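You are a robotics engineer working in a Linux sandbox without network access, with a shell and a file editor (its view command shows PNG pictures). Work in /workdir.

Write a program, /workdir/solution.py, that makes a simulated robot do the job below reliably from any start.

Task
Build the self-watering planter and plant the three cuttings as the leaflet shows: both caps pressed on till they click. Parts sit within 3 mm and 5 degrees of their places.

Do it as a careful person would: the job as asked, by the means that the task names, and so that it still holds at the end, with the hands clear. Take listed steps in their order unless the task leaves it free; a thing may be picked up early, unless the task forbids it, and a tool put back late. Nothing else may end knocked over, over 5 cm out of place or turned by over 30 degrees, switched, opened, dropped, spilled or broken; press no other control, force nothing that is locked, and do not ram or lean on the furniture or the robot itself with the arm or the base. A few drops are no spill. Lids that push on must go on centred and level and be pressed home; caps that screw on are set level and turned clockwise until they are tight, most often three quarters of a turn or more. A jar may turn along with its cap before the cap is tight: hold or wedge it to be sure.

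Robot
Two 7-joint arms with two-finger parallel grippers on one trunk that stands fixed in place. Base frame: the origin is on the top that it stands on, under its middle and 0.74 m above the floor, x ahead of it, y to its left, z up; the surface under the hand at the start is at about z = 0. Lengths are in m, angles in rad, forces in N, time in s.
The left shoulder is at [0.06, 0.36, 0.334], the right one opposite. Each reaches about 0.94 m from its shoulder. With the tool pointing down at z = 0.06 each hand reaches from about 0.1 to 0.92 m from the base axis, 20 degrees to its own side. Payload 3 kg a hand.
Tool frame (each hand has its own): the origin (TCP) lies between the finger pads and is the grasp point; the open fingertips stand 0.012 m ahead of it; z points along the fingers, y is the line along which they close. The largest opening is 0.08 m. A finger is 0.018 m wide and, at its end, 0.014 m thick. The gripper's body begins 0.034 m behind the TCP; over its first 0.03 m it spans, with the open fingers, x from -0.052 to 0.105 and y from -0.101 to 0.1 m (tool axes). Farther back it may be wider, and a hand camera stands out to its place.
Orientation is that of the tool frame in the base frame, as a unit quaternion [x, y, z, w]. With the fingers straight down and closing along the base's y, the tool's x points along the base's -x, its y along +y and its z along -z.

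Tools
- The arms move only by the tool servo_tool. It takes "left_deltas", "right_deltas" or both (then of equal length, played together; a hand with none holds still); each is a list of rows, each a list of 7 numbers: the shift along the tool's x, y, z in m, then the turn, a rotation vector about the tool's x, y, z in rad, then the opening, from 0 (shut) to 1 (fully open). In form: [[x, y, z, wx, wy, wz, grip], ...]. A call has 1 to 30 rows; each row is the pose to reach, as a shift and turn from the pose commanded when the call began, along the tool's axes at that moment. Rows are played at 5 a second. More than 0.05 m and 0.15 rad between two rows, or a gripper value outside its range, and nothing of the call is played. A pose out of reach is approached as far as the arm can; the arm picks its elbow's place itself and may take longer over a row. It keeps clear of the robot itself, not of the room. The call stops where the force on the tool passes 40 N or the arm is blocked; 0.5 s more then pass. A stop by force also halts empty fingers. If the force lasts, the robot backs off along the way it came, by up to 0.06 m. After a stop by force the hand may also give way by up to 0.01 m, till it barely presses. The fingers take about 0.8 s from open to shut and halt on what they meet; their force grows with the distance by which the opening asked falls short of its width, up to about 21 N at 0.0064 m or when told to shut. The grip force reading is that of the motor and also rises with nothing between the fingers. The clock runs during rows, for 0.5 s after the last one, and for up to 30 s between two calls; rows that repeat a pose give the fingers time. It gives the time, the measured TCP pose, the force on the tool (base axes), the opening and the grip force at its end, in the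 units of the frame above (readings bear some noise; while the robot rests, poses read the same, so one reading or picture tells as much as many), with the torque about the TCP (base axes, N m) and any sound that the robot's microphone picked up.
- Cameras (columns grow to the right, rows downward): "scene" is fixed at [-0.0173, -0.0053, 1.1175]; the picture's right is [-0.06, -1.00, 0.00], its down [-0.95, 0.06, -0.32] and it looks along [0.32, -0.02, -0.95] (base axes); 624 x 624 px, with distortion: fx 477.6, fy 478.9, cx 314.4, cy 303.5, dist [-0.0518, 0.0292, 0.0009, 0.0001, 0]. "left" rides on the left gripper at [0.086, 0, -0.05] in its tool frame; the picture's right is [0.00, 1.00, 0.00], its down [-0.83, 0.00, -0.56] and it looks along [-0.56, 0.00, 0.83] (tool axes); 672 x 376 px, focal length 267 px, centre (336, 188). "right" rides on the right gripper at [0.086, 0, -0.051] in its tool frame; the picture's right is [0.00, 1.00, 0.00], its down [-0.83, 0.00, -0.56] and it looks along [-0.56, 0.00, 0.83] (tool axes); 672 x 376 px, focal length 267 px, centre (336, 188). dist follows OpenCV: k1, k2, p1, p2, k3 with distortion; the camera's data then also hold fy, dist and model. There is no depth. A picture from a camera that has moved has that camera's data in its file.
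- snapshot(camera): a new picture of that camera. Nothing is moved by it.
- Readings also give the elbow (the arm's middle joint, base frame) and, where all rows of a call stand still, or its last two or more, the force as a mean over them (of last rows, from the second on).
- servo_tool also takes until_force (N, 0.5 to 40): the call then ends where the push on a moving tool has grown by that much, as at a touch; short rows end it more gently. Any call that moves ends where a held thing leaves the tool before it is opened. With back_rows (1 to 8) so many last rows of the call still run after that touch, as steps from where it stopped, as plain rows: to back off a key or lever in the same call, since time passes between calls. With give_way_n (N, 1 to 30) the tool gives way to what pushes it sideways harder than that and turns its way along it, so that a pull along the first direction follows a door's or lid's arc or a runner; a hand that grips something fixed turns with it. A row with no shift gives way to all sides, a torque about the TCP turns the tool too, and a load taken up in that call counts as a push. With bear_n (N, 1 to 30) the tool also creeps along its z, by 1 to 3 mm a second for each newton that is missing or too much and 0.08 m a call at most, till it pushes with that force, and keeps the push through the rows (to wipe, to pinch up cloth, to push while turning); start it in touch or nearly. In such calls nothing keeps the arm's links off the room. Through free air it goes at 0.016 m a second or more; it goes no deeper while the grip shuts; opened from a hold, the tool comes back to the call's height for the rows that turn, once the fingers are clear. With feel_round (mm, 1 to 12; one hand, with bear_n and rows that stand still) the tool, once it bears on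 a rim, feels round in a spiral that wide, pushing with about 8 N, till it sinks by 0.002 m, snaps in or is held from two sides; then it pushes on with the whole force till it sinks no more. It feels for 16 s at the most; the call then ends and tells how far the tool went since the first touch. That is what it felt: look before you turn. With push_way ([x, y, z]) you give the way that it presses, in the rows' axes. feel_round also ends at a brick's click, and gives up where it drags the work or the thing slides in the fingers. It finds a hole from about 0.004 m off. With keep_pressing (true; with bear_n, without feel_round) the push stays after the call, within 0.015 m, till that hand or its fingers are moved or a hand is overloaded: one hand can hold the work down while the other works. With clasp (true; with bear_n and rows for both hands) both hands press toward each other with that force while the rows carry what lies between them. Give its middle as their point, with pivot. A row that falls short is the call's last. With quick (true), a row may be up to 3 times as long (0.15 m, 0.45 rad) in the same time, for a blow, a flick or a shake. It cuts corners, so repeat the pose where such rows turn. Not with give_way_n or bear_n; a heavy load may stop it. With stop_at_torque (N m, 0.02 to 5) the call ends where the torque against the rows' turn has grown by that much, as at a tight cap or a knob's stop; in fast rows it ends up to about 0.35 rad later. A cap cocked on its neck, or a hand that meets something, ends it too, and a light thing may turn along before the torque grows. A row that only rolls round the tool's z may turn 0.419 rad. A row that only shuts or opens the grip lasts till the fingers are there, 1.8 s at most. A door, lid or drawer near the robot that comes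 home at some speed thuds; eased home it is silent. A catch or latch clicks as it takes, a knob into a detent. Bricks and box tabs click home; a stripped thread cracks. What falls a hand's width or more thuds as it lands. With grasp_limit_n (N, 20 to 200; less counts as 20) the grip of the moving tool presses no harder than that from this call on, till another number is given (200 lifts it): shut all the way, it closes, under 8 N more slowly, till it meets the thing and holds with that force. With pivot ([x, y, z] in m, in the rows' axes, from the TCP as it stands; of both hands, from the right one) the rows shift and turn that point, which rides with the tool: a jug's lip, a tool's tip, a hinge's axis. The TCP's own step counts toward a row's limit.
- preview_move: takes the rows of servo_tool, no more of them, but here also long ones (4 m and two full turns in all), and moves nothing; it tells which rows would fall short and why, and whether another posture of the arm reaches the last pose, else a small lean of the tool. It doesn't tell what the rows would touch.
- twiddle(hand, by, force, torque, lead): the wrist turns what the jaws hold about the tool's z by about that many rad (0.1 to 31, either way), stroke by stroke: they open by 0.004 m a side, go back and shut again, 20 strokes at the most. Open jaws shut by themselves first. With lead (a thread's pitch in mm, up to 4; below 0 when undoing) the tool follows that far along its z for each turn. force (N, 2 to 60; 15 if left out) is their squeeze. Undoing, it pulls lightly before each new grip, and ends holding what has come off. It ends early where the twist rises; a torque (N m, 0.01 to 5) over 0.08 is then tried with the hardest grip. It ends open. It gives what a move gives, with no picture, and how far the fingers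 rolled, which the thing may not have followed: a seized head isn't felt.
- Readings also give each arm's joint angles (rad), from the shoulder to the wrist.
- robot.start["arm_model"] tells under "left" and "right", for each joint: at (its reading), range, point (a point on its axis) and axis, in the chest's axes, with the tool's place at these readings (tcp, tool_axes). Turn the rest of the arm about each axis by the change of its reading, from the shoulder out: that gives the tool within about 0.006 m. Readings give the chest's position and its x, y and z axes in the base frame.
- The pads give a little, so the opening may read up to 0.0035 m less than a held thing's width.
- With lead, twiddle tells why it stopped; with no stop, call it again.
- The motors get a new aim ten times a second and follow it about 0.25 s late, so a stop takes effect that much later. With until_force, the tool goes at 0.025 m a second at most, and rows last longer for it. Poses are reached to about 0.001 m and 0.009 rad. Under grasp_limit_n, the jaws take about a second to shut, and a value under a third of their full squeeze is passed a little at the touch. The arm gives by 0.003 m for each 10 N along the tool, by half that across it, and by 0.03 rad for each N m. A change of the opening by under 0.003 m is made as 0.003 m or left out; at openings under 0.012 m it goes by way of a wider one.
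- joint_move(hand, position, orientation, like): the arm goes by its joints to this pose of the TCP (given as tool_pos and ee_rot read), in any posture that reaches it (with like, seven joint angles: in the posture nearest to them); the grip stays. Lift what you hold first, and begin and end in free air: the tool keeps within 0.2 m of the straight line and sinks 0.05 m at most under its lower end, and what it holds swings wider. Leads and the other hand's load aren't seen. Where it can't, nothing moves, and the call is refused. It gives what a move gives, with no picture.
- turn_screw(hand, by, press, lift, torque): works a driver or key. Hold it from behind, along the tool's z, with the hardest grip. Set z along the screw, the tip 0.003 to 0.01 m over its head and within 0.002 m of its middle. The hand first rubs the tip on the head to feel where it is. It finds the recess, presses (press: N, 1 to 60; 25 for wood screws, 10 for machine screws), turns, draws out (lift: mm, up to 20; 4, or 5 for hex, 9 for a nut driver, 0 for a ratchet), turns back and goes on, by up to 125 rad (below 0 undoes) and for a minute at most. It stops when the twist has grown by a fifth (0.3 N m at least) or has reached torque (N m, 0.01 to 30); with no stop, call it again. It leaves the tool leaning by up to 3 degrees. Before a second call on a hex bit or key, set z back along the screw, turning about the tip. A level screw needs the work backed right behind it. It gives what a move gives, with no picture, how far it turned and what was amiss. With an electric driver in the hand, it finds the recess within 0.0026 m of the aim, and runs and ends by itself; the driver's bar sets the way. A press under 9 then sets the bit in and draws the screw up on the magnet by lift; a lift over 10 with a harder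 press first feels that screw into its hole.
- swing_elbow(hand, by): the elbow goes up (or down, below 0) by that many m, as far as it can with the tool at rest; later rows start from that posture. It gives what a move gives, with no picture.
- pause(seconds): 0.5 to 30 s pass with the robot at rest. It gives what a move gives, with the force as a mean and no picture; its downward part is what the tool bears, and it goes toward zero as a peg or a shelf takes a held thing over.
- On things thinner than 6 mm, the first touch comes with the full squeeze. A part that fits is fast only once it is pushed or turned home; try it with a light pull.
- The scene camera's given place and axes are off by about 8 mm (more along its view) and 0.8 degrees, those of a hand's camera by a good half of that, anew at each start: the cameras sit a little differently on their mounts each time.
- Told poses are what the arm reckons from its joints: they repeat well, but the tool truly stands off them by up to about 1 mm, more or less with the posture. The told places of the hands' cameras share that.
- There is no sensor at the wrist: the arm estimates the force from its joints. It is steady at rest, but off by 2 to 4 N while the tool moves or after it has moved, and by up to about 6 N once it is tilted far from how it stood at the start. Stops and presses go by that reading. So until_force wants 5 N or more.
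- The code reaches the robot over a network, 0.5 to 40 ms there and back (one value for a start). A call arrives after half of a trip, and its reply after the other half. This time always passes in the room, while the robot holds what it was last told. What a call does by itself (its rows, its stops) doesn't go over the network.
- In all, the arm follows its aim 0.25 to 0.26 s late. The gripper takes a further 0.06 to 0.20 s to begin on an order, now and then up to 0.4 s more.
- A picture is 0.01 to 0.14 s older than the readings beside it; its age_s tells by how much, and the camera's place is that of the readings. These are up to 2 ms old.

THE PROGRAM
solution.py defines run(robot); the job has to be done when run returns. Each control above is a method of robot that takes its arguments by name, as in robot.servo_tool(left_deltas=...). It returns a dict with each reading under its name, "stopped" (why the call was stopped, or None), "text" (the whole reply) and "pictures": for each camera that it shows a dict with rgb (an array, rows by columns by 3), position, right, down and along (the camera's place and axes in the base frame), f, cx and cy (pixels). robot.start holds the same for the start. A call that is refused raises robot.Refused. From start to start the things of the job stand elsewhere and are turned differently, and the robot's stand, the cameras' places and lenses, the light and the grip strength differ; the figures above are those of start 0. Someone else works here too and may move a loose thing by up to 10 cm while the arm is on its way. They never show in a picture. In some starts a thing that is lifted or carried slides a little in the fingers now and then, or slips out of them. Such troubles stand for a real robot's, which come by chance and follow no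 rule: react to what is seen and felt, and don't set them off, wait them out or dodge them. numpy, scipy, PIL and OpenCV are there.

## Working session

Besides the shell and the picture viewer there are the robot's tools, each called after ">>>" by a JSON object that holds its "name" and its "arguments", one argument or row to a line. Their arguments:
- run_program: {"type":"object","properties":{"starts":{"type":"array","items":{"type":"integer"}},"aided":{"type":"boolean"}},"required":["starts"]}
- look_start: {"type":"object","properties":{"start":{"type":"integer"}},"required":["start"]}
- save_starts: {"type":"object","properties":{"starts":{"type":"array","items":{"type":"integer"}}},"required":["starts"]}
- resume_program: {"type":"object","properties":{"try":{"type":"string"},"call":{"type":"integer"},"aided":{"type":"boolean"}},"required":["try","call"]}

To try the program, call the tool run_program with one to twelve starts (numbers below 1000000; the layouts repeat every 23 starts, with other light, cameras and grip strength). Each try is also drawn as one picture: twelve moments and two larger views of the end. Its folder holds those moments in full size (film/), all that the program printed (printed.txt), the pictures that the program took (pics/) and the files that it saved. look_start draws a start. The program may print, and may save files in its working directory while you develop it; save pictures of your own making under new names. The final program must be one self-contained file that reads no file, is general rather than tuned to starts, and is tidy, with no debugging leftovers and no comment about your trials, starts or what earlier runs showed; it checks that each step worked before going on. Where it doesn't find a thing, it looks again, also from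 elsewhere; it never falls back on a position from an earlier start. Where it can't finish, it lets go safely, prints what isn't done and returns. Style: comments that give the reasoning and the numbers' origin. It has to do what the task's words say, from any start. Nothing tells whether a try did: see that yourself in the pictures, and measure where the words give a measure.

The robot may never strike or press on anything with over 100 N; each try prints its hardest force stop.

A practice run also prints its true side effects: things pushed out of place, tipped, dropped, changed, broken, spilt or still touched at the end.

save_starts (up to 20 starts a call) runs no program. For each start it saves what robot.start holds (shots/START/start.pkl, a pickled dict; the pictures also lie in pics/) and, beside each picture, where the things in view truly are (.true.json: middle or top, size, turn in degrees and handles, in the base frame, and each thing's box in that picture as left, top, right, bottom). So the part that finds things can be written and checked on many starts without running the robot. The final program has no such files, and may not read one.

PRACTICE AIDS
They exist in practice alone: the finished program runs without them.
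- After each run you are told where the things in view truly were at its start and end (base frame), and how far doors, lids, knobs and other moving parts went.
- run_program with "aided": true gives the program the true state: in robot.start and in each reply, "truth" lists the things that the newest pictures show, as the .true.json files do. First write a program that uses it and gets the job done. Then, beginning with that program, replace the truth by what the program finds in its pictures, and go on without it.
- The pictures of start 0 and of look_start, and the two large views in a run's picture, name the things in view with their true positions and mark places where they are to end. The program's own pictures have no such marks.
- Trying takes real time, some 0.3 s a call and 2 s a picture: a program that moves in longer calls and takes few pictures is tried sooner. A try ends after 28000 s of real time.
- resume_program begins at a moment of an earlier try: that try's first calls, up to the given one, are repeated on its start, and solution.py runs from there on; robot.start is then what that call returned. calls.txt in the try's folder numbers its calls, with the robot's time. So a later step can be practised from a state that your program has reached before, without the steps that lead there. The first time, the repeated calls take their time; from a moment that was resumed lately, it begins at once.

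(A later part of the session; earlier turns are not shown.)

```bash
cd /workdir; cat src/c_arm.py src/e_view.py src/g_crew.py
```

```text
# ----------------------------------------------------------------------------- the arms

FULL_OPENING = 0.08
CAMERA_LEAN = 34.3 * DEG    # at this pitch of the tool its camera looks straight down
ROW_SHIFT, ROW_TURN, ROWS_PER_CALL = 0.048, 0.14, 30    # just inside servo_tool's limits


def hand_boxes(opening):
    """The hand as boxes in the tool frame (lows, highs): two fingertips, two finger roots, the
    body, the block on its back, the camera, its stalk and the handle on the wrist."""
    half = opening / 2 / MM
    boxes = np.array([
        [-9, half, -7, 9, half + 14, 12], [-9, -half - 14, -7, 9, -half, 12],
        [-11, half + 8, -34, 11, half + 26, -7], [-11, -half - 26, -34, 11, -half - 8, -7],
        [-20, -101, -112, 20, 101, -34], [-52, -17, -82, -20, 17, -44],
        [73, -16, -83, 108, 16, -47], [20, -6, -98, 76, 6, -68],
        [-80, -80, -158, 0, 0, -110]]) * MM
    return boxes[:, :3], boxes[:, 3:]


def camera_pose(picture):
    """A camera's frame has x to the right, y down and z along its view."""
    axes = np.array([picture["right"], picture["down"], picture["along"]]).T
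    return pose_of(picture["position"], Rotation.from_matrix(axes).as_matrix())


class Arm:
    """One arm: a model of its joints, and moves of its tool to poses in the base frame."""

    # Radii of the balls that link_balls sets along the arm: shoulder (2), upper arm (2),
    # elbow (2), forearm (6), wrist (4).
    BALLS = np.array([65, 65, 60, 60, 60, 60, 60, 60, 45, 45, 50, 50, 55, 50, 50, 46]) * MM

    def __init__(self, robot, side):
        self.robot, self.side = robot, side
        model = robot.start["arm_model"][side]
        chest = pose_of(robot.start["chest position"], np.array(robot.start["chest axes"]).T)
        self.reference = np.array(model["at"])
        self.limits = np.array(model["range"])
        self.points = placed(chest, model["point"])
        self.axes = unit(np.array(model["axis"]) @ chest[:3, :3].T)
        self.crosses = np.cross(np.eye(3)[None], self.axes[:, None, :])
        self.tool = chest @ pose_of(model["tcp"], Rotation.from_matrix(
            np.array(model["tool_axes"]).T).as_matrix())
        self.base = np.array([*self.points[0, :2], 0.0])
        self.read(robot.start)
        self.aim = self.pose            # the pose last commanded: rows count from it
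        self.opening = FULL_OPENING     # the opening last asked for
        self.mounts = []
        self.note_mount(robot.start["pictures"][side])
        self.camera_error = np.eye(4)   # from the camera's told pose to its true one
        self.hold = np.eye(4)           # the held thing's pose in the tool frame

    # -- model

    def forward(self, joints):
        """Tool poses, and the joints' points and axes, for rows of joint angles."""
        joints = np.atleast_2d(joints)
        rotation = np.tile(np.eye(3), (len(joints), 1, 1))
        shift = np.zeros((len(joints), 3))
        points, axes = [], []
        for j, cross in enumerate(self.crosses):
            points.append(rotation @ self.points[j] + shift)
            axes.append(rotation @ self.axes[j])
            angle = (joints[:, j] - self.reference[j])[:, None, None]
            rotation = rotation @ (np.eye(3) + np.sin(angle) * cross
                                   + (1 - np.cos(angle)) * (cross @ cross))
            shift = points[-1] - rotation @ self.points[j]
        poses = np.tile(np.eye(4), (len(joints), 1, 1))
        poses[:, :3, :3], poses[:, :3, 3] = rotation, shift
        return poses @ self.tool, np.stack(points, 1), np.stack(axes, 1)

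    def solve(self, poses, seeds, rounds=12):
        """Joint angles near the seeds that reach the poses, by damped least squares, and whether
        they do. The third joint, which swings the elbow out, stays as seeded."""
        poses = poses.reshape(-1, 4, 4)
        joints = np.array(np.broadcast_to(seeds, (len(poses), 7)), float)
        for _ in range(rounds):
            now, points, axes = self.forward(joints)
            twist = rotation_vector(poses[:, :3, :3] @ now[:, :3, :3].transpose(0, 2, 1))
            error = np.hstack([poses[:, :3, 3] - now[:, :3, 3], 0.3 * twist])
            slope = np.concatenate([np.cross(axes, now[:, None, :3, 3] - points), 0.3 * axes], 2)
            slope[:, 2] = 0
            normal = slope.transpose(0, 2, 1) @ slope + 1e-4 * np.eye(6)
            step = (slope @ np.linalg.solve(normal, error[..., None]))[..., 0]
            joints += step * 0.6 / np.maximum(np.abs(step).max(1, keepdims=True), 0.6)
            joints[:, :6] = joints[:, :6].clip(self.limits[:6, 0], self.limits[:6, 1])
        return joints, np.linalg.norm(error, axis=1) < 0.001

    def posture(self, poses, swing=0.0):
        """Elbow-up joint angles for the poses, the third joint at swing, and whether they reach."""
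        poses = poses.reshape(-1, 4, 4)
        wrist = poses[:, :3, 3] - 0.2 * poses[:, :3, 2] - self.base
        sign = np.sign(self.axes[0, 2])     # the two arms count their turns in opposite senses
        bearing = np.arctan2(wrist[:, 1], wrist[:, 0])
        seeds = np.tile([0, 0, 0, 2.2, 0, 1.3, 0], (len(poses), 1))
        seeds[:, 0], seeds[:, 2] = sign * bearing - swing, swing
        seeds[:, 6] = sign * (bearing - np.arctan2(-poses[:, 0, 1], poses[:, 1, 1]))
        joints, reached = self.solve(poses, seeds, rounds=20)
        middle = self.limits[6].mean()
        joints[:, 6] = middle + wrapped(joints[:, 6] - middle)
        return joints, reached

    def slack(self, joints):
        """How far each joint is from the nearer end of its range."""
        return np.minimum(joints - self.limits[:, 0], self.limits[:, 1] - joints)

    def link_balls(self, joints):
        """Tool poses, and the middles of the balls (see BALLS) that stand for the links."""
        poses, points, axes = self.forward(joints)
        shoulder, upper, elbow, wrist = (points[:, j] for j in (1, 2, 3, 4))
        along = axes[:, 4] * np.sign(np.sum(axes[:, 4] * (wrist - elbow), 1, keepdims=True))
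        return poses, np.stack([
            shoulder + 0.07 * axes[:, 1], shoulder - 0.07 * axes[:, 1],
            0.6 * shoulder + 0.4 * upper, 0.3 * shoulder + 0.7 * upper,
            elbow + 0.055 * axes[:, 3], elbow - 0.055 * axes[:, 3],
            wrist - 0.31 * along, wrist - 0.22 * along,
            wrist - 0.11 * along + 0.07 * axes[:, 5], wrist - 0.11 * along - 0.07 * axes[:, 5],
            wrist + 0.075 * axes[:, 5], wrist - 0.075 * axes[:, 5],
            wrist, *[poses[:, :3, 3] - back * poses[:, :3, 2] for back in (0.247, 0.197, 0.152)],
        ], 1)

    # -- moves

    def read(self, reply):
        rotation = Rotation.from_quat(reply[f"{self.side}_ee_rot"]).as_matrix()
        self.pose = pose_of(reply[f"{self.side}_tool_pos"], rotation)
        self.joints = np.array(reply[f"{self.side}_joint angles"])
        self.force = np.array(reply[f"{self.side}_force"])
        self.width = reply[f"{self.side}_gripper_width"]
        self.reply = reply

    def note_mount(self, picture):
        """The camera's told pose in the tool frame, as a mean that evens out the readings' noise."""
        self.mounts.append(inverse(self.pose) @ camera_pose(picture))
        mean = np.mean(self.mounts[:12], 0)
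        self.mount = pose_of(mean[:3, 3], Rotation.from_matrix(mean[:3, :3]).as_matrix())

    def rows(self, poses):
        back = inverse(self.aim)
        steps = [back @ pose for pose in poses]
        grip = self.opening / FULL_OPENING
        return {f"{self.side}_deltas": [
            [*s[:3, 3].tolist(), *rotation_vector(s[:3, :3]).tolist(), grip] for s in steps]}

    def play(self, poses, **options):
        """One call of servo_tool. Returns why it ended early, or None."""
        self.read(self.robot.servo_tool(**self.rows(poses), **options))
        stopped = self.reply["stopped"]
        if not stopped and "out of reach" in self.reply["text"]:
            stopped = "out of reach"
        strayed = np.linalg.norm(self.pose[:3, 3] - poses[-1][:3, 3]) > 0.004
        self.aim = self.pose if stopped or strayed or "bear_n" in options else poses[-1]
        return stopped

    def follow(self, poses, pace=1.0, **options):
        """Through the poses, at this share of the top speed, easing in and out so that what is
        held does not turn in the pads. Returns why it ended early, or None."""
        knots = [self.aim, *poses]
        lengths = [max(np.linalg.norm(b[:3, 3] - a[:3, 3]) / ROW_SHIFT,
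                       np.linalg.norm(rotation_vector(a[:3, :3].T @ b[:3, :3])) / ROW_TURN, 1e-9)
                   for a, b in zip(knots, knots[1:])]
        marks = np.r_[0, np.cumsum(lengths)] / pace
        # Long ways are cut into equal calls, each with half-speed first and last rows, and one
        # more in which the arm comes to rest.
        calls = int(np.ceil(marks[-1] / (ROWS_PER_CALL - 2)))
        for call in range(calls):
            steps = np.r_[0.5, np.ones(int(np.ceil(marks[-1] / calls)) - 1), 0.5, 0]
            shares = (call + np.cumsum(steps) / steps.sum()) / calls
            places = np.interp(shares * marks[-1], marks, np.arange(len(knots)))
            whole = np.minimum(places.astype(int), len(knots) - 2)
            stopped = self.play([between(knots[k], knots[k + 1], place - k)
                                 for k, place in zip(whole, places)], **options)
            if stopped:
                return stopped
        return None

    def move(self, *poses, pace=1.0, **options):
        """As follow, for ways that should be free: any early end is trouble."""
        stopped = self.follow(poses, pace, **options)
        if stopped:
            raise Trouble(f"the {self.side} hand was stopped: {stopped}")

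    def can_follow(self, poses):
        return "fall short" not in self.robot.preview_move(**self.rows(poses))["text"]

    def take_posture(self, joints):
        """Keeps the tool's pose and brings the arm into this posture. False if it cannot."""
        try:
            self.read(self.robot.joint_move(
                hand=self.side, position=self.aim[:3, 3].tolist(), like=joints.tolist(),
                orientation=Rotation.from_matrix(self.aim[:3, :3]).as_quat().tolist()))
        except self.robot.Refused:
            return False
        self.aim = self.pose
        return not self.reply["stopped"]

    def set_opening(self, opening):
        """The fingers take up to 0.6 s to begin and 0.8 s for their whole way: 7 rows."""
        self.opening = float(np.clip(opening, 0, FULL_OPENING))
        self.play([self.aim] * 7)


# ----------------------------------------------------------------------------- pictures

class View:
    """A picture of a hand's camera, with where it was taken and what of the robot is in it."""

    def __init__(self, arm, picture, balls, held=None):
        self.arm, self.balls = arm, balls
        self.rgb = picture["rgb"]
        self.told = camera_pose(picture)
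        self.focal = picture["f"]
        self.centre = np.array([picture["cx"], picture["cy"]]) - 0.5    # pixels count from 0
        self.tool = self.told @ inverse(arm.mount)      # has one more digit than the tool's reading
        self.width = arm.width
        self.held = held and Thing(held.shape, self.tool @ arm.hold)

    @property
    def pose(self):
        return self.told @ self.arm.camera_error

    def local(self, points):
        pose = self.pose
        return (points - pose[:3, 3]) @ pose[:3, :3]

    def pixels(self, points):
        local = self.local(points)
        return self.focal * local[..., :2] / np.maximum(local[..., 2:], 0.001) + self.centre

    def points(self, pixels, depths):
        """The points that lie behind these pixels, this far along the camera's axis."""
        flat = np.c_[(pixels - self.centre) / self.focal, np.ones(len(pixels))]
        return placed(self.pose, flat * np.reshape(depths, (-1, 1)))

    def sample(self, image, pixels):
        pixels = pixels.astype(np.float32)
        return cv2.remap(image, pixels[..., 0], pixels[..., 1], cv2.INTER_LINEAR,
                         borderMode=cv2.BORDER_REPLICATE)

    def behind_robot(self, points):
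        """Whether the fingers or the links stand between the camera and the points."""
        eye = self.pose[:3, 3]
        lows, highs = (corners[:4, None] for corners in hand_boxes(self.width))
        start = placed(inverse(self.tool), eye)
        rays = placed(inverse(self.tool), points) - start + 1e-9
        meets = np.stack([(lows - 0.001 - start) / rays, (highs + 0.001 - start) / rays])
        enter, leave = meets.min(0).max(2), meets.max(0).min(2)
        hidden = ((enter < leave) & (enter < 1.1)).any(0)
        rays, middles = points - eye, self.balls[:, :3] - eye
        lengths = np.sum(rays * rays, 1, keepdims=True)
        towards = rays @ middles.T
        shares = (towards / lengths).clip(0, 1)
        squares = np.sum(middles * middles, 1) - 2 * shares * towards + shares ** 2 * lengths
        return hidden | (squares < self.balls[:, 3] ** 2).any(1)

    def behind_things(self, points, things, reach=0.995):
        """Whether one of the things begins before this share of the way to the points."""
        eye = self.pose[:3, 3]
        hidden = np.zeros(len(points), bool)
        ways = unit(points - eye)
        for thing in things:
            aside = np.linalg.norm(np.cross(thing.middle - eye, ways), axis=1)
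            near = np.flatnonzero(aside < thing.shape.extent)
            if len(near):
                back = inverse(thing.pose)
                start, ends = placed(back, eye), placed(back, points[near])
                for piece in thing.shape.pieces:
                    enter, leave = piece.span(start, ends)
                    hidden[near] |= (enter < leave) & (enter < reach) & (leave > 0)
        return hidden

    def sees(self, points, things=()):
        pixels = self.pixels(points)
        seen = ((self.local(points)[:, 2] > 0.03) & (pixels > 3).all(1)
                & (pixels < np.array(self.rgb.shape[1::-1]) - 4).all(1))
        seen[seen] = ~self.behind_robot(points[seen])
        seen[seen] = ~self.behind_things(points[seen], things)
        return seen

    def edges_of(self, thing, others):
        """Where the picture should show edges of the thing: points on it, the edges' outward
        directions in the picture, and which side is the brighter (see circle_mark)."""
        shape, found = thing.shape, []
        if self.local(thing.middle)[2] < 0.03:
            return np.zeros((0, 3)), np.zeros((0, 2)), np.zeros(0)
        for piece in shape.outlined:
            corners = placed(thing.pose, piece.corners)
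            pixels = self.pixels(corners)
            loop = cv2.convexHull(pixels.astype(np.float32), returnPoints=False)[:, 0]
            loop = np.r_[loop, loop[0]]
            sides = np.diff(pixels[loop], axis=0)
            marks = np.r_[0, np.cumsum(np.linalg.norm(sides, axis=1))]
            places = np.interp(np.arange(0.5, marks[-1], max(2.0, marks[-1] / 160)),
                               marks, np.arange(len(loop)))
            k, share = places.astype(int), (places % 1)[:, None]
            points = corners[loop[k]] * (1 - share) + corners[loop[k + 1]] * share
            normals = unit(sides[k, ::-1] * [1, -1])
            # An outline that lies over another piece of the same thing shows no sure edge.
            beside = self.points(self.pixels(points) + 1.5 * normals, self.local(points)[:, 2])
            free = ~self.behind_things(beside, [thing], reach=np.inf)
            found.append((points[free], normals[free], np.zeros(free.sum())))
        if shape.marks and (self.pose[:3, 3] - thing.middle) @ thing.pose[:3, 2] > 0:
            points = placed(thing.pose, shape.marks[0])
            outward = shape.marks[1] @ thing.pose[:3, :3].T
            along = self.pixels(points + 1e-4 * np.cross(thing.pose[:3, 2], outward)) - self.pixels(points)
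            free = ~self.behind_things(points + 0.001 * thing.pose[:3, 2], [thing])
            found.append((points[free], unit(along[free, ::-1] * [-1, 1]), shape.marks[2][free]))
        if not found:
            return np.zeros((0, 3)), np.zeros((0, 2)), np.zeros(0)
        points, normals, brighter = (np.concatenate(column) for column in zip(*found))
        seen = self.sees(points, others)
        return points[seen], normals[seen], brighter[seen]

    def nearest_edges(self, pixels, normals, brighter, reach):
        """How far out along the normals the clearest edge within reach (px) lies, and whether
        there is one."""
        steps = np.arange(-reach - 2, reach + 2.01, 0.5)
        line = pixels[:, None] + steps[:, None] * normals[:, None]
        aside = (normals[:, ::-1] * [1, -1])[:, None]
        image = self.rgb.astype(np.float32)
        colours = np.mean([self.sample(image, line + k * aside) for k in (-0.7, 0, 0.7)], 0)
        slopes = 2 * gaussian_filter1d(colours, 1.4, axis=1, order=1)       # per pixel
        strength = np.where(brighter[:, None] == 0, np.linalg.norm(slopes, axis=2),
                            (-brighter[:, None] * slopes.sum(2) / np.sqrt(3)).clip(0))
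        peaks = ((strength >= np.roll(strength, 1, 1)) & (strength >= np.roll(strength, -1, 1))
                 & (np.abs(steps) <= reach))
        best = np.argmax(strength * peaks * np.exp(-0.5 * (steps / reach) ** 2), 1)
        best, row = best.clip(1, len(steps) - 2), np.arange(len(pixels))
        before, top, after = (strength[row, best + k] for k in (-1, 0, 1))
        offsets = steps[best] + 0.25 * (before - after) / np.minimum(before - 2 * top + after, -1e-6)
        return offsets, peaks[row, best] & (top > 3)        # grain stays under 3 levels a pixel


def align(thing, views, others, spread, reach=0.006, frame=None, calibrate=None):
    """Moves the thing till its edges lie on those in the views. Returns the share of them that
    is found there and their number.

    spread says how far it may have shifted along, and turned about, the axes of frame (the
    base's, at the thing's middle, if left out); 0 holds it. reach is how far off it may be at
    first. With calibrate, an arm, that arm's camera error is solved for as well.
    """
    frame = pose_of(thing.middle) if frame is None else frame
    # The unknowns: the thing's shift and turn, the camera's, and how far blur widens outlines.
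    spread = np.r_[spread, np.repeat([0.006, 0.01], 3) * (calibrate is not None), 0.3]
    total, support = np.zeros(13), np.zeros(0, bool)
    for share in (1, 1, 0.6, 0.3, 0, 0):
        slopes, errors, scales, found = [], [], [], []
        for view in views:
            hiding = others + ([view.held] if view.held and not thing.held else [])
            points, normals, brighter = view.edges_of(thing, hiding)
            if not len(points):
                continue
            local = view.local(points)
            pixel_reach = round(np.clip(share * reach * view.focal / np.median(local[:, 2]), 2, 14))
            offsets, good = view.nearest_edges(view.pixels(points), normals, brighter, pixel_reach)
            # How a point's picture moves along its normal as the point moves.
            pull = view.focal / local[:, 2:] * np.c_[
                normals, -np.sum(normals * local[:, :2], 1) / local[:, 2]]
            framed = pull @ view.pose[:3, :3].T @ frame[:3, :3]
            slopes.append(np.c_[
                framed, np.cross(placed(inverse(frame), points), framed),
                -np.c_[pull, np.cross(local, pull)] * (view.arm is calibrate), brighter == 0])
            errors.append(offsets - total[12] * (brighter == 0))
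            scales.append(np.full(len(points), pixel_reach / 5))
            found.append(good)
        if not slopes:
            return 0.0, 0
        slopes, errors, scales, found = map(np.concatenate, (slopes, errors, scales, found))
        slopes, step = slopes * spread, np.zeros(13)
        for _ in range(6):
            # Cauchy weights. Neighbouring points err alike, so each counts as if 1.5 px off.
            weights = found / (1 + ((errors - slopes @ step) / scales) ** 2) / 1.5 ** 2
            step = np.linalg.solve(slopes.T * weights @ slopes + np.eye(13),
                                   slopes.T * weights @ errors - total / np.maximum(spread, 1e-9))
        support = found & (np.abs(errors - slopes @ step) < 1)
        step *= spread
        total += step
        thing.pose = frame @ moved(turn(*step[3:6]), step[:3]) @ inverse(frame) @ thing.pose
        if calibrate is not None:
            calibrate.camera_error = calibrate.camera_error @ moved(turn(*step[9:12]), step[6:9])
    return support.mean(), len(support)


# ----------------------------------------------------------------------------- moving and looking

class Crew:
    """The two arms at work: they travel, look, and keep the planner's map up to date."""

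    def __init__(self, robot):
        self.robot = robot
        self.arms = [Arm(robot, "left"), Arm(robot, "right")]
        self.planner = Planner(self.arms)
        self.load = {arm: None for arm in self.arms}    # the thing that each hand holds

    def look(self, arm):
        picture = self.robot.snapshot(camera=arm.side)["pictures"][arm.side]
        arm.note_mount(picture)
        other = self.planner.other(arm)
        balls = np.vstack([self.planner.fixed - [0, 0, 0, SELF_MARGIN / 2],
                           np.c_[arm.link_balls(arm.joints)[1][0], Arm.BALLS][:8],
                           np.c_[other.link_balls(other.joints)[1][0], Arm.BALLS]])
        return View(arm, picture, balls, self.load[arm])

    def travel(self, arm, joints, pose=None):
        """Through free air to this posture, in which the tool has this pose."""
        thing = self.load[arm]
        load = thing and placed(arm.hold, thing.shape.skin[::len(thing.shape.skin) // 250 + 1])
        route = self.planner.route(arm, joints, load)
        if route is None:
            raise Trouble(f"the {arm.side} arm finds no free way")
        poses = list(arm.forward(route)[0])
        poses[-1] = poses[-1] if pose is None else pose
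        arm.move(*poses, pace=0.7 if thing else 1.0)
        # The controller picks the elbow's place itself. The plan holds only for the planned one.
        if np.abs(arm.joints - joints).max() > 0.15:
            arm.take_posture(joints)
            arm.move(poses[-1])

    def rest(self, arm):
        if np.abs(arm.joints - self.planner.rest[arm]).max() > 0.2:
            self.travel(arm, self.planner.rest[arm])

    def look_from(self, arm, camera, yaw=0.0, pitch=CAMERA_LEAN):
        """A picture from this camera position; None if the hand cannot get there."""
        pose = tool_pose(camera, yaw, pitch) @ pose_of(-arm.mount[:3, 3])
        joints, reached = arm.posture(pose)
        if not reached[0] or (arm.slack(joints) < LEAST_SLACK).any():
            return None
        if self.planner.gaps(arm, joints, arm.opening, self.planner.room()).min() < 0.02:
            return None
        self.rest(self.planner.other(arm))
        self.travel(arm, joints[0], pose)
        return self.look(arm)
```

```bash
cd /workdir; cat src/d_plan.py
```

```text
# ----------------------------------------------------------------------------- planning

# The least gap to other things for each box of the hand. The fingers work close to things by
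# nature and are placed most exactly, so what they have to spare counts two or three times.
HAND_GAPS = np.array([1, 1, 2, 2, 4, 4, 4, 4, 4]) * MM
HAND_WEIGHTS = np.array([3, 3, 2, 2, 1, 1, 1, 1, 1])
LINK_GAP = 0.01
SELF_GAP = 0.022        # the controller falls short of poses where the robot is nearer to itself
# What the hand, the links and the robot against itself should have to spare beyond that.
LIKED_SPARE = np.array([12, 30, 20]) * MM
# How far each joint stays from the ends of its range. Near those of the wrist the controller
# swings the elbow far out, so they are given a wide berth.
LEAST_SLACK = np.array([0.1, 0.1, 0.1, 0.03, 0.2, 0.12, 0.2])
LIKED_SLACK = np.array([0.4, 0.4, 0.4, 0.2, 0.8, 0.4, 0.7])
UNFIT = 100             # added to the cost of a plan that breaks one of these limits
EASY = 3.0              # a plan that costs no more than this is not worth a detour
PICK_LIFT = 0.045       # straight up out of the deepest recess (25 mm), with room to spare
HOVER = 0.015           # a part is first measured this far over all that is round its place
TAKING, LETTING_GO = 0.014, 0.009       # how much wider than a part the fingers open for it
LATTICE_CORNER, LATTICE_STEP, LATTICE_SIZE = np.array([-110, -130, -190]) * MM, 0.002, (126, 131, 118)


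def fixed_balls(arms):
    """Balls (x, y, z, radius) for the arms' feet and columns and for the camera post. The
    controller keeps no gap to the post's low bracket, so 4 mm will do there."""
    column = [[0, 0, z, radius] for z, radius in (
        (0.02, 0.078), (0.06, 0.072), (0.1, 0.066), (0.14, 0.062), (0.18, 0.06), (0.22, 0.06),
        (0.26, 0.06))] + [[x, y, 0.03, 0.06] for x in (-0.04, -0.1) for y in (-0.04, 0.04)]
    bracket = np.array([[0, 0, 0.01, 0.05], [0, 0, 0.06, 0.04]] + [
        [x, 0, 0.11, 0.03] for x in (-0.08, -0.04, 0, 0.02, 0.045)]) - [0, 0, 0, SELF_GAP - 0.004]
    pole = [[-0.15 * (z - 0.05), 0, z, 0.03] for z in np.arange(0.15, 0.95, 0.04)]
    return np.vstack([*(np.array(column) + [*arm.base, 0] for arm in arms), bracket, pole])


def box_distance(low, high, x, y, z):
    """How far points lie outside a box; below 0 inside."""
    beyond = [np.abs(v - (a + b) / 2) - (b - a) / 2 for v, a, b in zip((x, y, z), low, high)]
    return (np.sqrt(sum(np.maximum(v, 0) ** 2 for v in beyond))
            + np.minimum(np.maximum(np.maximum(beyond[0], beyond[1]), beyond[2]), 0))


@lru_cache(maxsize=16)
def hand_lattice(opening_mm):
    """What the hand has to spare against a point, for a lattice of points in the tool frame."""
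    axes = np.ix_(*(corner + LATTICE_STEP * np.arange(size)
                    for corner, size in zip(LATTICE_CORNER, LATTICE_SIZE)))
    spare = np.full(LATTICE_SIZE, 0.03, np.float32)
    for low, high, least, weight in zip(*hand_boxes(opening_mm * MM), HAND_GAPS, HAND_WEIGHTS):
        distance = box_distance(low, high, *axes)
        np.minimum(spare, weight * (distance - least), out=spare, casting="unsafe")
    return spare


def hand_to_table(poses, opening):
    """What the hand has to spare against the table, at each tool pose. The table's height is
    known best of all, so this counts three times."""
    lows, highs = hand_boxes(opening)
    heights = (poses[:, None, 2, 3] + poses[:, 2, :3] @ (lows + highs).T / 2
               - np.abs(poses[:, 2, :3]) @ (highs - lows).T / 2)
    return 3 * ((heights - HAND_GAPS) * HAND_WEIGHTS).min(1)


def hand_to_points(poses, opening, points):
    """What the hand has to spare against the points, at each tool pose."""
    lattice, spare = hand_lattice(round(opening / MM)), np.full(len(poses), 0.03)
    to_cells = (pose_of(LATTICE_STEP / 2 - LATTICE_CORNER) @ inverse(poses) / LATTICE_STEP).astype(np.float32)
    hearts = poses[:, :3, 3] - 0.07 * poses[:, :3, 2]       # all of the hand lies within 0.15 m
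    points = points[((points > hearts.min(0) - 0.15) & (points < hearts.max(0) + 0.15)).all(1)]
    for first in range(0, len(poses) if len(points) else 0, 16):
        batch = to_cells[first:first + 16]
        cells = (batch[:, :3, :3] @ points.T.astype(np.float32) + batch[:, :3, 3:]).astype(np.int32)
        spare[first:first + 16] = lattice.take(
            np.ravel_multi_index(cells.swapaxes(0, 1), LATTICE_SIZE, mode="clip")).min(1)
    return spare


def hand_to_balls(poses, opening, balls):
    """The gap between the hand and the nearest ball, at each tool pose."""
    local = (balls[..., :3] - poses[:, None, :3, 3]) @ poses[:, :3, :3]
    k, i = np.nonzero(np.linalg.norm(local + [0, 0, 0.07], axis=2) < 0.27)
    radii = np.broadcast_to(balls[..., 3], local.shape[:2])[k, i]
    gaps = np.full(len(poses), 0.07)
    for low, high in zip(*hand_boxes(opening)):
        np.minimum.at(gaps, k, box_distance(low, high, *local[k, i].T) - radii)
    return gaps


def strain(*shares, unfit=UNFIT):
    """What it costs each plan to have only these shares of the room that it would like to spare."""
    shares = np.column_stack(shares)
    worst = shares.min(1)
    return 2 * ((1 - shares.clip(-3, 1)) ** 2).sum(1) + (worst < 0) * (unfit - 10 * worst)


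def cheapest(plans):
    return min(filter(None, plans), key=lambda plan: plan.cost, default=None)


class Place:
    """Where a thing is or is to go: its pose, how far straight up it has to be lifted from there,
    and in how many ways it may be turned about the vertical (0: any)."""

    def __init__(self, pose, lift=PICK_LIFT, turns=1):
        self.pose, self.lift, self.turns = pose, lift, turns

    def turned(self, shape, shares):
        """Its poses for these shares of a full turn."""
        shares = np.floor(shares * self.turns) / self.turns if self.turns else shares
        middle = placed(self.pose, shape.middle)
        return moved(turns_about(2, 2 * np.pi * shares) @ moved(self.pose, -middle), middle)


class Way:
    """A checked way for a hand: in along its fingers from a gate in free air, then straight down
    to the goal. gate_joints is the arm's posture at the gate."""

    def __init__(self, goal, lift, gate_joints=None):
        self.goal, self.lift, self.gate_joints = goal, lift, gate_joints
        self.above = moved(goal, lift * UP)
        self.gate = self.above @ pose_of([0, 0, -0.05])

    def steps(self):
        """Poses along the way, from the goal outward."""
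        rises = np.linspace(0, self.lift, int(self.lift / 0.035) + 2)
        return [*(moved(self.goal, rise * UP) for rise in rises), (self.above + self.gate) / 2, self.gate]


class Transfer:
    """One hand's plan for taking a thing by a grip and putting it in a place, while the other arm
    waits in the posture aside. hold is the thing's pose in the tool frame."""

    def __init__(self, thing, grip, hold, arm, aside, pick, put, place, cost):
        self.thing, self.grip, self.hold, self.arm, self.aside = thing, grip, hold, arm, aside
        self.pick, self.put, self.place, self.cost = pick, put, place, cost


class Planner:
    """Knows what stands where, and finds grips and ways that touch nothing else."""

    def __init__(self, arms):
        self.arms = arms
        self.things = []
        self.fixed = fixed_balls(arms)
        self.random = np.random.default_rng(0)
        # Until the table's edges are seen, the arms stay about where they start.
        self.fence = np.array([[-0.45, -0.62], [0.73, 0.7]])
        self.table = np.array([[0, -0.4], [0.7, 0.4]])

    def other(self, arm):
        return self.arms[1 - self.arms.index(arm)]

    def all(self, shape):
        return [thing for thing in self.things if thing.shape is shape]

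    def rest(self, arm, work=()):
        """The posture in which an arm waits: its hand high over its foot, above all that the
        other does. Its shoulder stands out sideways, so it faces any work near its foot."""
        near = [point[:2] - arm.base[:2] for point in work if np.linalg.norm(point[:2] - arm.base[:2]) < 0.22]
        bearing = np.clip(np.arctan2(near[0][1], near[0][0]), -1, 1) if near else 0.0
        return arm.posture(pose_of(arm.base) @ turn(z=bearing) @ tool_pose([0.3, 0, 0.72]))[0][0]

    def room(self, without=(), added=()):
        """A search tree of points on the things."""
        things = [thing for thing in self.things if thing not in without and not thing.held]
        points = np.vstack([[[0, 0, 9]], *(placed(thing.pose, thing.shape.skin) for thing in [*things, *added])])
        return cKDTree(points[points[:, 2] > 0.002], balanced_tree=False)

    def spare(self, arm, joints, opening, room, aside):
        """For each posture, what the hand and the links have to spare against the room, and the
        robot against itself, with the other arm in the posture aside."""
        poses, balls = arm.link_balls(joints)
        other_pose, other_balls = self.other(arm).link_balls(aside)
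        other_hand = placed(other_pose[0], [[0, y, -0.06] for y in (-0.06, 0, 0.06)]
                            + [[0.07, 0, -0.06], [0, 0, -0.02]])
        robot = np.vstack([self.fixed, np.c_[other_balls[0], Arm.BALLS], np.c_[other_hand, np.full(5, 0.06)]])
        links, radii = balls[:, 4:], Arm.BALLS[4:]      # from the elbow on
        to_things = room.query(links, distance_upper_bound=0.11)[0]
        to_fence = np.minimum(links[..., :2] - self.fence[0], self.fence[1] - links[..., :2]).min(2)
        link_gap = (np.minimum(np.minimum(to_things, to_fence), links[..., 2]) - radii).min(1)
        palms = poses[:, :2, 3] - 0.07 * poses[:, :2, 2]        # the hand is a ball of 0.1 m here
        link_gap = np.minimum(link_gap, np.minimum(palms - self.fence[0], self.fence[1] - palms).min(1) - 0.1)
        apart = cdist(links.reshape(-1, 3), robot[:, :3]).reshape(len(links), len(radii), -1)
        own = np.dstack([balls[:, :4], np.tile(Arm.BALLS[:4], (len(balls), 1))])
        self_gap = np.minimum.reduce([(apart - robot[:, 3] - radii[:, None]).min((1, 2)),
                                      hand_to_balls(poses, opening, robot), hand_to_balls(poses, opening, own)])
        hand = np.minimum(hand_to_points(poses, opening, room.data), hand_to_table(poses, opening))
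        return np.c_[hand, link_gap - LINK_GAP, self_gap - SELF_GAP]

    def load_gaps(self, points, room):
        """The gap between what is carried (a row of points for each pose) and all else."""
        to_robot = (cdist(points.reshape(-1, 3), self.fixed[:, :3]) - self.fixed[:, 3]).min(1)
        to_things = room.query(points, distance_upper_bound=0.04)[0]
        return np.minimum.reduce([to_robot.reshape(to_things.shape), to_things, points[..., 2]]).min(1)

    # -- grips

    def way_costs(self, arm, way, swings, opening, room, aside):
        """The costs of a batch of ways, whose gate_joints are filled in."""
        joints, reached = arm.posture(way.goal, swings)
        shares = np.full((len(joints), 10), np.inf)
        for poses in way.steps():
            joints, there = arm.solve(poses, joints, rounds=4)
            reached &= there
            shares = np.minimum(shares, np.c_[self.spare(arm, joints, opening, room, aside) / LIKED_SPARE,
                                              (arm.slack(joints) - LEAST_SLACK) / (LIKED_SLACK - LEAST_SLACK)])
        way.gate_joints = joints
        return (strain(shares) + 2 * UNFIT * ~reached + 0.4 * np.abs(swings)
                + (0.9 - joints[:, 3]).clip(0)                      # an arm stretched out
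                + 0.02 * np.abs(joints[:, 6] - arm.joints[6]))      # a long turn of the wrist

    def transfer(self, thing, place=None, start=None, without=(), added=(), enough=1.5):
        """The cheapest Transfer of the thing from start (where it is, if left out) to the place,
        or None. With no place it is only picked up. The search ends at a cost that is enough.

        Among the things the window for a hand may be only a few degrees wide, so grips are drawn
        at random and the best of them are improved by small random changes.
        """
        shape, ends = thing.shape, [start or Place(thing.pose), *([place] if place else [])]
        around = self.room([thing, *without], added)
        best = None
        for grip in shape.grips:
            search = GripSearch(self, thing, grip, ends, around)
            for arm in sorted(self.arms, key=lambda arm: search.reach(arm)):
                if best and best.cost < enough + grip.cost:
                    return best
                best = cheapest([best, search.best(arm, enough)])
        return best

    def free_spots(self, thing, away_from=()):
        """Roomy spots on the table, within easy reach, to set the thing down on; the best first."""
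        xs, ys = (np.arange(low + 0.08, high - 0.08, 0.02) for low, high in self.table.T)
        spots = np.array([[x, y, 0] for x in xs for y in ys])
        room = cKDTree(self.room([thing]).data[1:, :2]).query(spots[:, :2])[0] - thing.shape.radius
        reach = np.array([np.linalg.norm(spots - arm.base, axis=1) for arm in self.arms])
        usable = (room > 0.015) & (reach.min(0) > 0.2) & (spots[:, 0] > 0.15)
        for point in away_from:
            usable &= np.linalg.norm(spots[:, :2] - point[:2], axis=1) > 0.16
        merit = room.clip(0, 0.1) - 0.1 * (reach.max(0) - 0.65).clip(0) - 0.5 * (0.34 - reach.min(0)).clip(0)
        found = []
        while usable.any() and len(found) < 4:
            found.append(spots[usable][merit[usable].argmax()])
            usable &= np.linalg.norm(spots - found[-1], axis=1) > 0.12
        return found

    def stopover(self, thing, place, upright, stops=0):
        """The Transfer that sets the thing down on a free spot, upright or on its side, so that it
        goes on to the place easily; or the first of several that do. Its cost is that of the
        whole way. None if there is none."""
        for spot in self.free_spots(thing)[:3]:
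            onward = self.transfer(thing, place, Place(thing.set_down(spot, upright), turns=0))
            if onward:
                stop = Place(onward.pick.goal @ onward.hold, HOVER, thing.shape.turns if upright else 1)
                first = self.first_move(thing, stop, stops)
                if first:
                    first.cost += onward.cost + 1
                    return first
        return None

    def first_move(self, thing, place, stops=2):
        """The first Transfer of the cheapest way to the place with no more than so many stops."""
        best = self.transfer(thing, place)
        if not stops or (best and best.cost < EASY):
            return best
        alone = self.transfer(thing)
        if not alone or (best and best.cost < alone.cost + 2):
            return best
        if not thing.standing:
            best = cheapest([best, self.stopover(thing, place, False)])
        if stops > 1 and thing.shape.stands and (thing.standing or not best):
            best = cheapest([best, self.stopover(thing, place, True, int(not thing.standing))])
        return best

    def clearing_move(self, thing):
        """If a loose neighbour makes the thing hard to get at: the Transfer that takes that one
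        out of the way. Otherwise None."""
        alone = self.transfer(thing, enough=1)
        limit = alone.cost - 1 if alone else UNFIT
        if limit < 1:
            return None
        near = sorted((other for other in self.things if other is not thing and other.shape.stands
                       and not other.fitted and np.linalg.norm(other.middle - thing.middle) < 0.22),
                      key=lambda other: np.linalg.norm((other.middle - thing.middle)[:2]))
        for gone in [[other] for other in near] + [near] * (len(near) > 1):
            freed = self.transfer(thing, without=gone, enough=1)
            for other in gone if freed and freed.cost < limit else ():
                for spot in self.free_spots(other, [thing.middle]):
                    stop = Place(other.set_down(spot, other.standing), HOVER, 0)
                    move = self.transfer(other, stop)
                    if move and move.cost < limit + 1:
                        return move
        return None

    def early_move(self, thing, place, planter, gone):
        """If the thing will be hard to get at once the parts gone stand in the planter: the Transfer
        that takes it to a free spot now. Otherwise None."""
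        later = self.transfer(thing, without=gone, added=planter, enough=EASY - 1)
        if later and later.cost < EASY:
            return None
        now = self.transfer(thing, enough=1)
        if not now or (later and now.cost > later.cost - 0.5):
            return None
        return self.stopover(thing, place, thing.standing)

    def next_move(self, things, place):
        """The next Transfer toward getting one of the things into the place, or None."""
        best = None
        for thing in sorted(things, key=lambda thing: np.linalg.norm(thing.middle - place.pose[:3, 3])):
            best = cheapest([best, self.transfer(thing, place)])
            if best and best.cost < EASY / 2:
                break
        if best and best.cost < EASY:
            return best
        for thing in [best.thing] if best else things:
            move = self.clearing_move(thing) or cheapest([best, self.first_move(thing, place)])
            if move:
                return move
        return None

    # -- travel through free air

    def route(self, arm, goal, load=()):
        """Postures from where the arm is to the goal posture, with nothing in the way; or None.
        load holds points of what is carried, in the tool frame."""
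        room, start, aside = self.room(), arm.joints, self.other(arm).joints
        carried = np.vstack([[[0, side * (arm.width / 2 + 0.007), 0.008] for side in (-1, 1)], *load])

        def least_spare(joints):
            poses = arm.forward(joints)[0]
            points = carried @ poses[:, :3, :3].swapaxes(1, 2) + poses[:, None, :3, 3]
            return np.minimum(self.spare(arm, joints, arm.width, room, aside).min(1),
                              self.load_gaps(points, room) - 0.004), poses[:, :3, 3]

        def line(a, b):
            return np.linspace(a, b, int(np.abs(b - a).max() / 0.04) + 2)

        # Near the ends there may be as little to spare as there is at them; further on, 20 mm.
        end_spares, ends = least_spare(np.array([start, goal]))

        def is_free(a, b):
            spares, points = least_spare(line(a, b))
            wanted = end_spares - 0.002 + (cdist(points, ends) - 0.04).clip(0) * 0.15
            return (spares >= wanted.min(1).clip(max=0.02)).all()

        # A tree of free lines grows from each end, by tool poses that are raised, drawn toward
        # where the arm is at ease and turned a little at random, till the trees see each other.
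        trees = [[[start]], [[goal]]]
        for attempt in range(300):
            grown, facing = trees[attempt % 2], trees[1 - attempt % 2]
            path = grown[self.random.integers(len(grown))]
            if attempt:
                pose = arm.forward(path[-1])[0][0]
                outward = (pose[:3, 3] - arm.base) * [1, 1, 0]
                easing = unit(outward) * np.clip(np.linalg.norm(outward), 0.36, 0.6) - outward
                stray = self.random.normal(size=7) * min(attempt / 30, 1)
                shift = self.random.uniform(0.02, 0.2) * UP + self.random.uniform() * easing + 0.05 * stray[:3]
                joints, reached = arm.solve(moved(pose @ turn(*0.2 * stray[3:6]), shift),
                                            path[-1] + np.eye(7)[2] * 0.2 * stray[6], rounds=15)
                if not (reached[0] and (arm.slack(joints) > LEAST_SLACK / 2).all() and is_free(path[-1], joints[0])):
                    continue
                path = [*path, joints[0]]
                grown.append(path)
            for rest in [facing[0], *facing[1:][-3:]]:
                if is_free(path[-1], rest[-1]):
                    stops = (path + rest[::-1])[::1 - 2 * (attempt % 2)]
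                    return np.vstack([line(a, b)[1:] for a, b in zip(stops, stops[1:])])
        return None


class GripSearch:
    """Looks for the best way to take a thing by one of its grips from one place to another.

    A candidate is a row of numbers from 0 to 1: four for the hold (see Grip.holds), and for each
    of the two places how the thing is turned there and how far the elbow swings out.
    """

    CHANGES = np.array([0.03, 0.015, 0.2, 0.2, 0.03, 0.1, 0.03, 0.1])

    def __init__(self, planner, thing, grip, ends, around):
        self.planner, self.thing, self.grip, self.ends, self.around = planner, thing, grip, ends, around
        self.openings = [grip.width + TAKING, grip.width + LETTING_GO]
        self.middles = [placed(end.pose, thing.shape.middle) for end in ends]
        self.skin = thing.shape.skin[::len(thing.shape.skin) // 40 + 1]
        # The hand alone rules out most candidates, whichever arm it is on. Those that the table
        # only just forbids are mended. Some chance in the choice keeps the candidates varied.
        random = planner.random
        draws = random.uniform(size=(20000, 8))
        draws[:, 5::2] = 0.5 + (draws[:, 5::2] - 0.5) * (random.uniform(size=(len(draws), 1)) < 0.4)
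        draws = draws[np.argsort(self.hand_costs(draws) + random.exponential(3, len(draws)))[:1000]]
        costs = self.table_costs(draws)
        for _ in range(3):
            draws, costs = self.improved(draws, costs, self.table_costs, 4, 0.7)
        costs = self.hand_costs(draws, thorough=True)
        self.draws = draws[np.argsort(costs + random.exponential(1, len(draws)))[:240]]

    def table_costs(self, draws):
        spares = [hand_to_table(poses, opening) for poses, opening in zip(self.goals(draws)[1], self.openings)]
        return strain(np.min(spares, 0) / LIKED_SPARE[0])

    def hand_costs(self, draws, thorough=False):
        holds, goals, costs = self.goals(draws)
        for poses, opening in zip(goals, self.openings):
            spares = [hand_to_table(poses, opening)]
            if thorough:
                spares += [hand_to_points(poses, opening, self.around.data), self.own_spare(holds),
                           hand_to_balls(poses, opening, self.planner.fixed) - SELF_GAP]
            costs += strain(np.min(spares, 0) / LIKED_SPARE[0], unfit=0)
        return costs

    def improved(self, draws, costs, cost_of, tries, size):
        """Each candidate, or the best of so many random changes of it if that is better."""
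        random = self.planner.random
        shape = (len(draws), tries, 8)
        changed = draws[:, None] + size * self.CHANGES * random.normal(size=shape) * (random.uniform(size=shape) < 0.6)
        changed[..., [2, 3, 5, 7]] = changed[..., [2, 3, 5, 7]].clip(0, 1)
        found = cost_of(changed.reshape(-1, 8)).reshape(-1, tries)
        best = changed[np.arange(len(draws)), found.argmin(1)]
        return np.where((found.min(1) < costs)[:, None], best, draws), np.minimum(costs, found.min(1))

    def reach(self, arm):
        """How far the places are from where this arm works best."""
        return sum(abs(np.linalg.norm(middle - arm.base) - 0.47) for middle in self.middles)

    def own_spare(self, holds):
        """What the hand has to spare against the thing itself, whose pose it knows best."""
        return 2 * hand_to_points(inverse(holds), self.openings[0], self.thing.shape.skin)

    def goals(self, draws):
        """The holds, the tool's poses at the places, and what the holds cost."""
        holds, costs = self.grip.holds(*draws[:, :4].T)
        goals = [end.turned(self.thing.shape, draws[:, 4 + 2 * k]) @ inverse(holds)
                 for k, end in enumerate(self.ends)]
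        # Upright fingers grip most surely.
        return holds, goals, costs + sum(0.35 * np.arccos(np.clip(-poses[:, 2, 2], -1, 1)) ** 2 for poses in goals)

    def judge(self, arm, aside, draws):
        holds, goals, costs = self.goals(draws)
        costs += strain(self.own_spare(holds) / LIKED_SPARE[0])
        ways = [Way(poses, end.lift) for poses, end in zip(goals, self.ends)]
        for k, way in enumerate(ways):
            swings = 2.4 * (draws[:, 5 + 2 * k] - 0.5)
            costs = costs + self.planner.way_costs(arm, way, swings, self.openings[k], self.around, aside)
            poses = way.gate @ holds
            points = self.skin @ poses[:, :3, :3].swapaxes(1, 2) + poses[:, None, :3, 3]
            costs = costs + strain((self.planner.load_gaps(points, self.around) - 0.006) / 0.015)
        return holds, ways, costs

    def best(self, arm, enough):
        """The cheapest Transfer by this arm, or None."""
        if max(np.linalg.norm(middle - arm.base) for middle in self.middles) > 0.95:
            return None
        draws = self.draws
        aside = self.planner.rest(self.planner.other(arm), self.middles)
        costs = self.judge(arm, aside, draws)[2]
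        for generation in range(12):
            keep = np.argsort(costs)[:max(12 - generation, 4)]
            draws, costs = draws[keep], costs[keep]
            hopeless = costs[0] > UNFIT and costs[0] % UNFIT > 100 / (1 + generation)
            if (generation > 1 and costs[0] < enough) or (generation > 3 and hopeless):
                break
            draws, costs = self.improved(draws, costs, lambda rows: self.judge(arm, aside, rows)[2],
                                         12, 0.85 ** generation)
        if costs.min() >= UNFIT:
            return None
        holds, ways, _ = self.judge(arm, aside, draws[[costs.argmin()]])
        ways = [Way(way.goal[0], way.lift, way.gate_joints[0]) for way in ways]
        return Transfer(self.thing, self.grip, holds[0], arm, aside, ways[0], ways[-1], self.ends[-1], costs.min())
```

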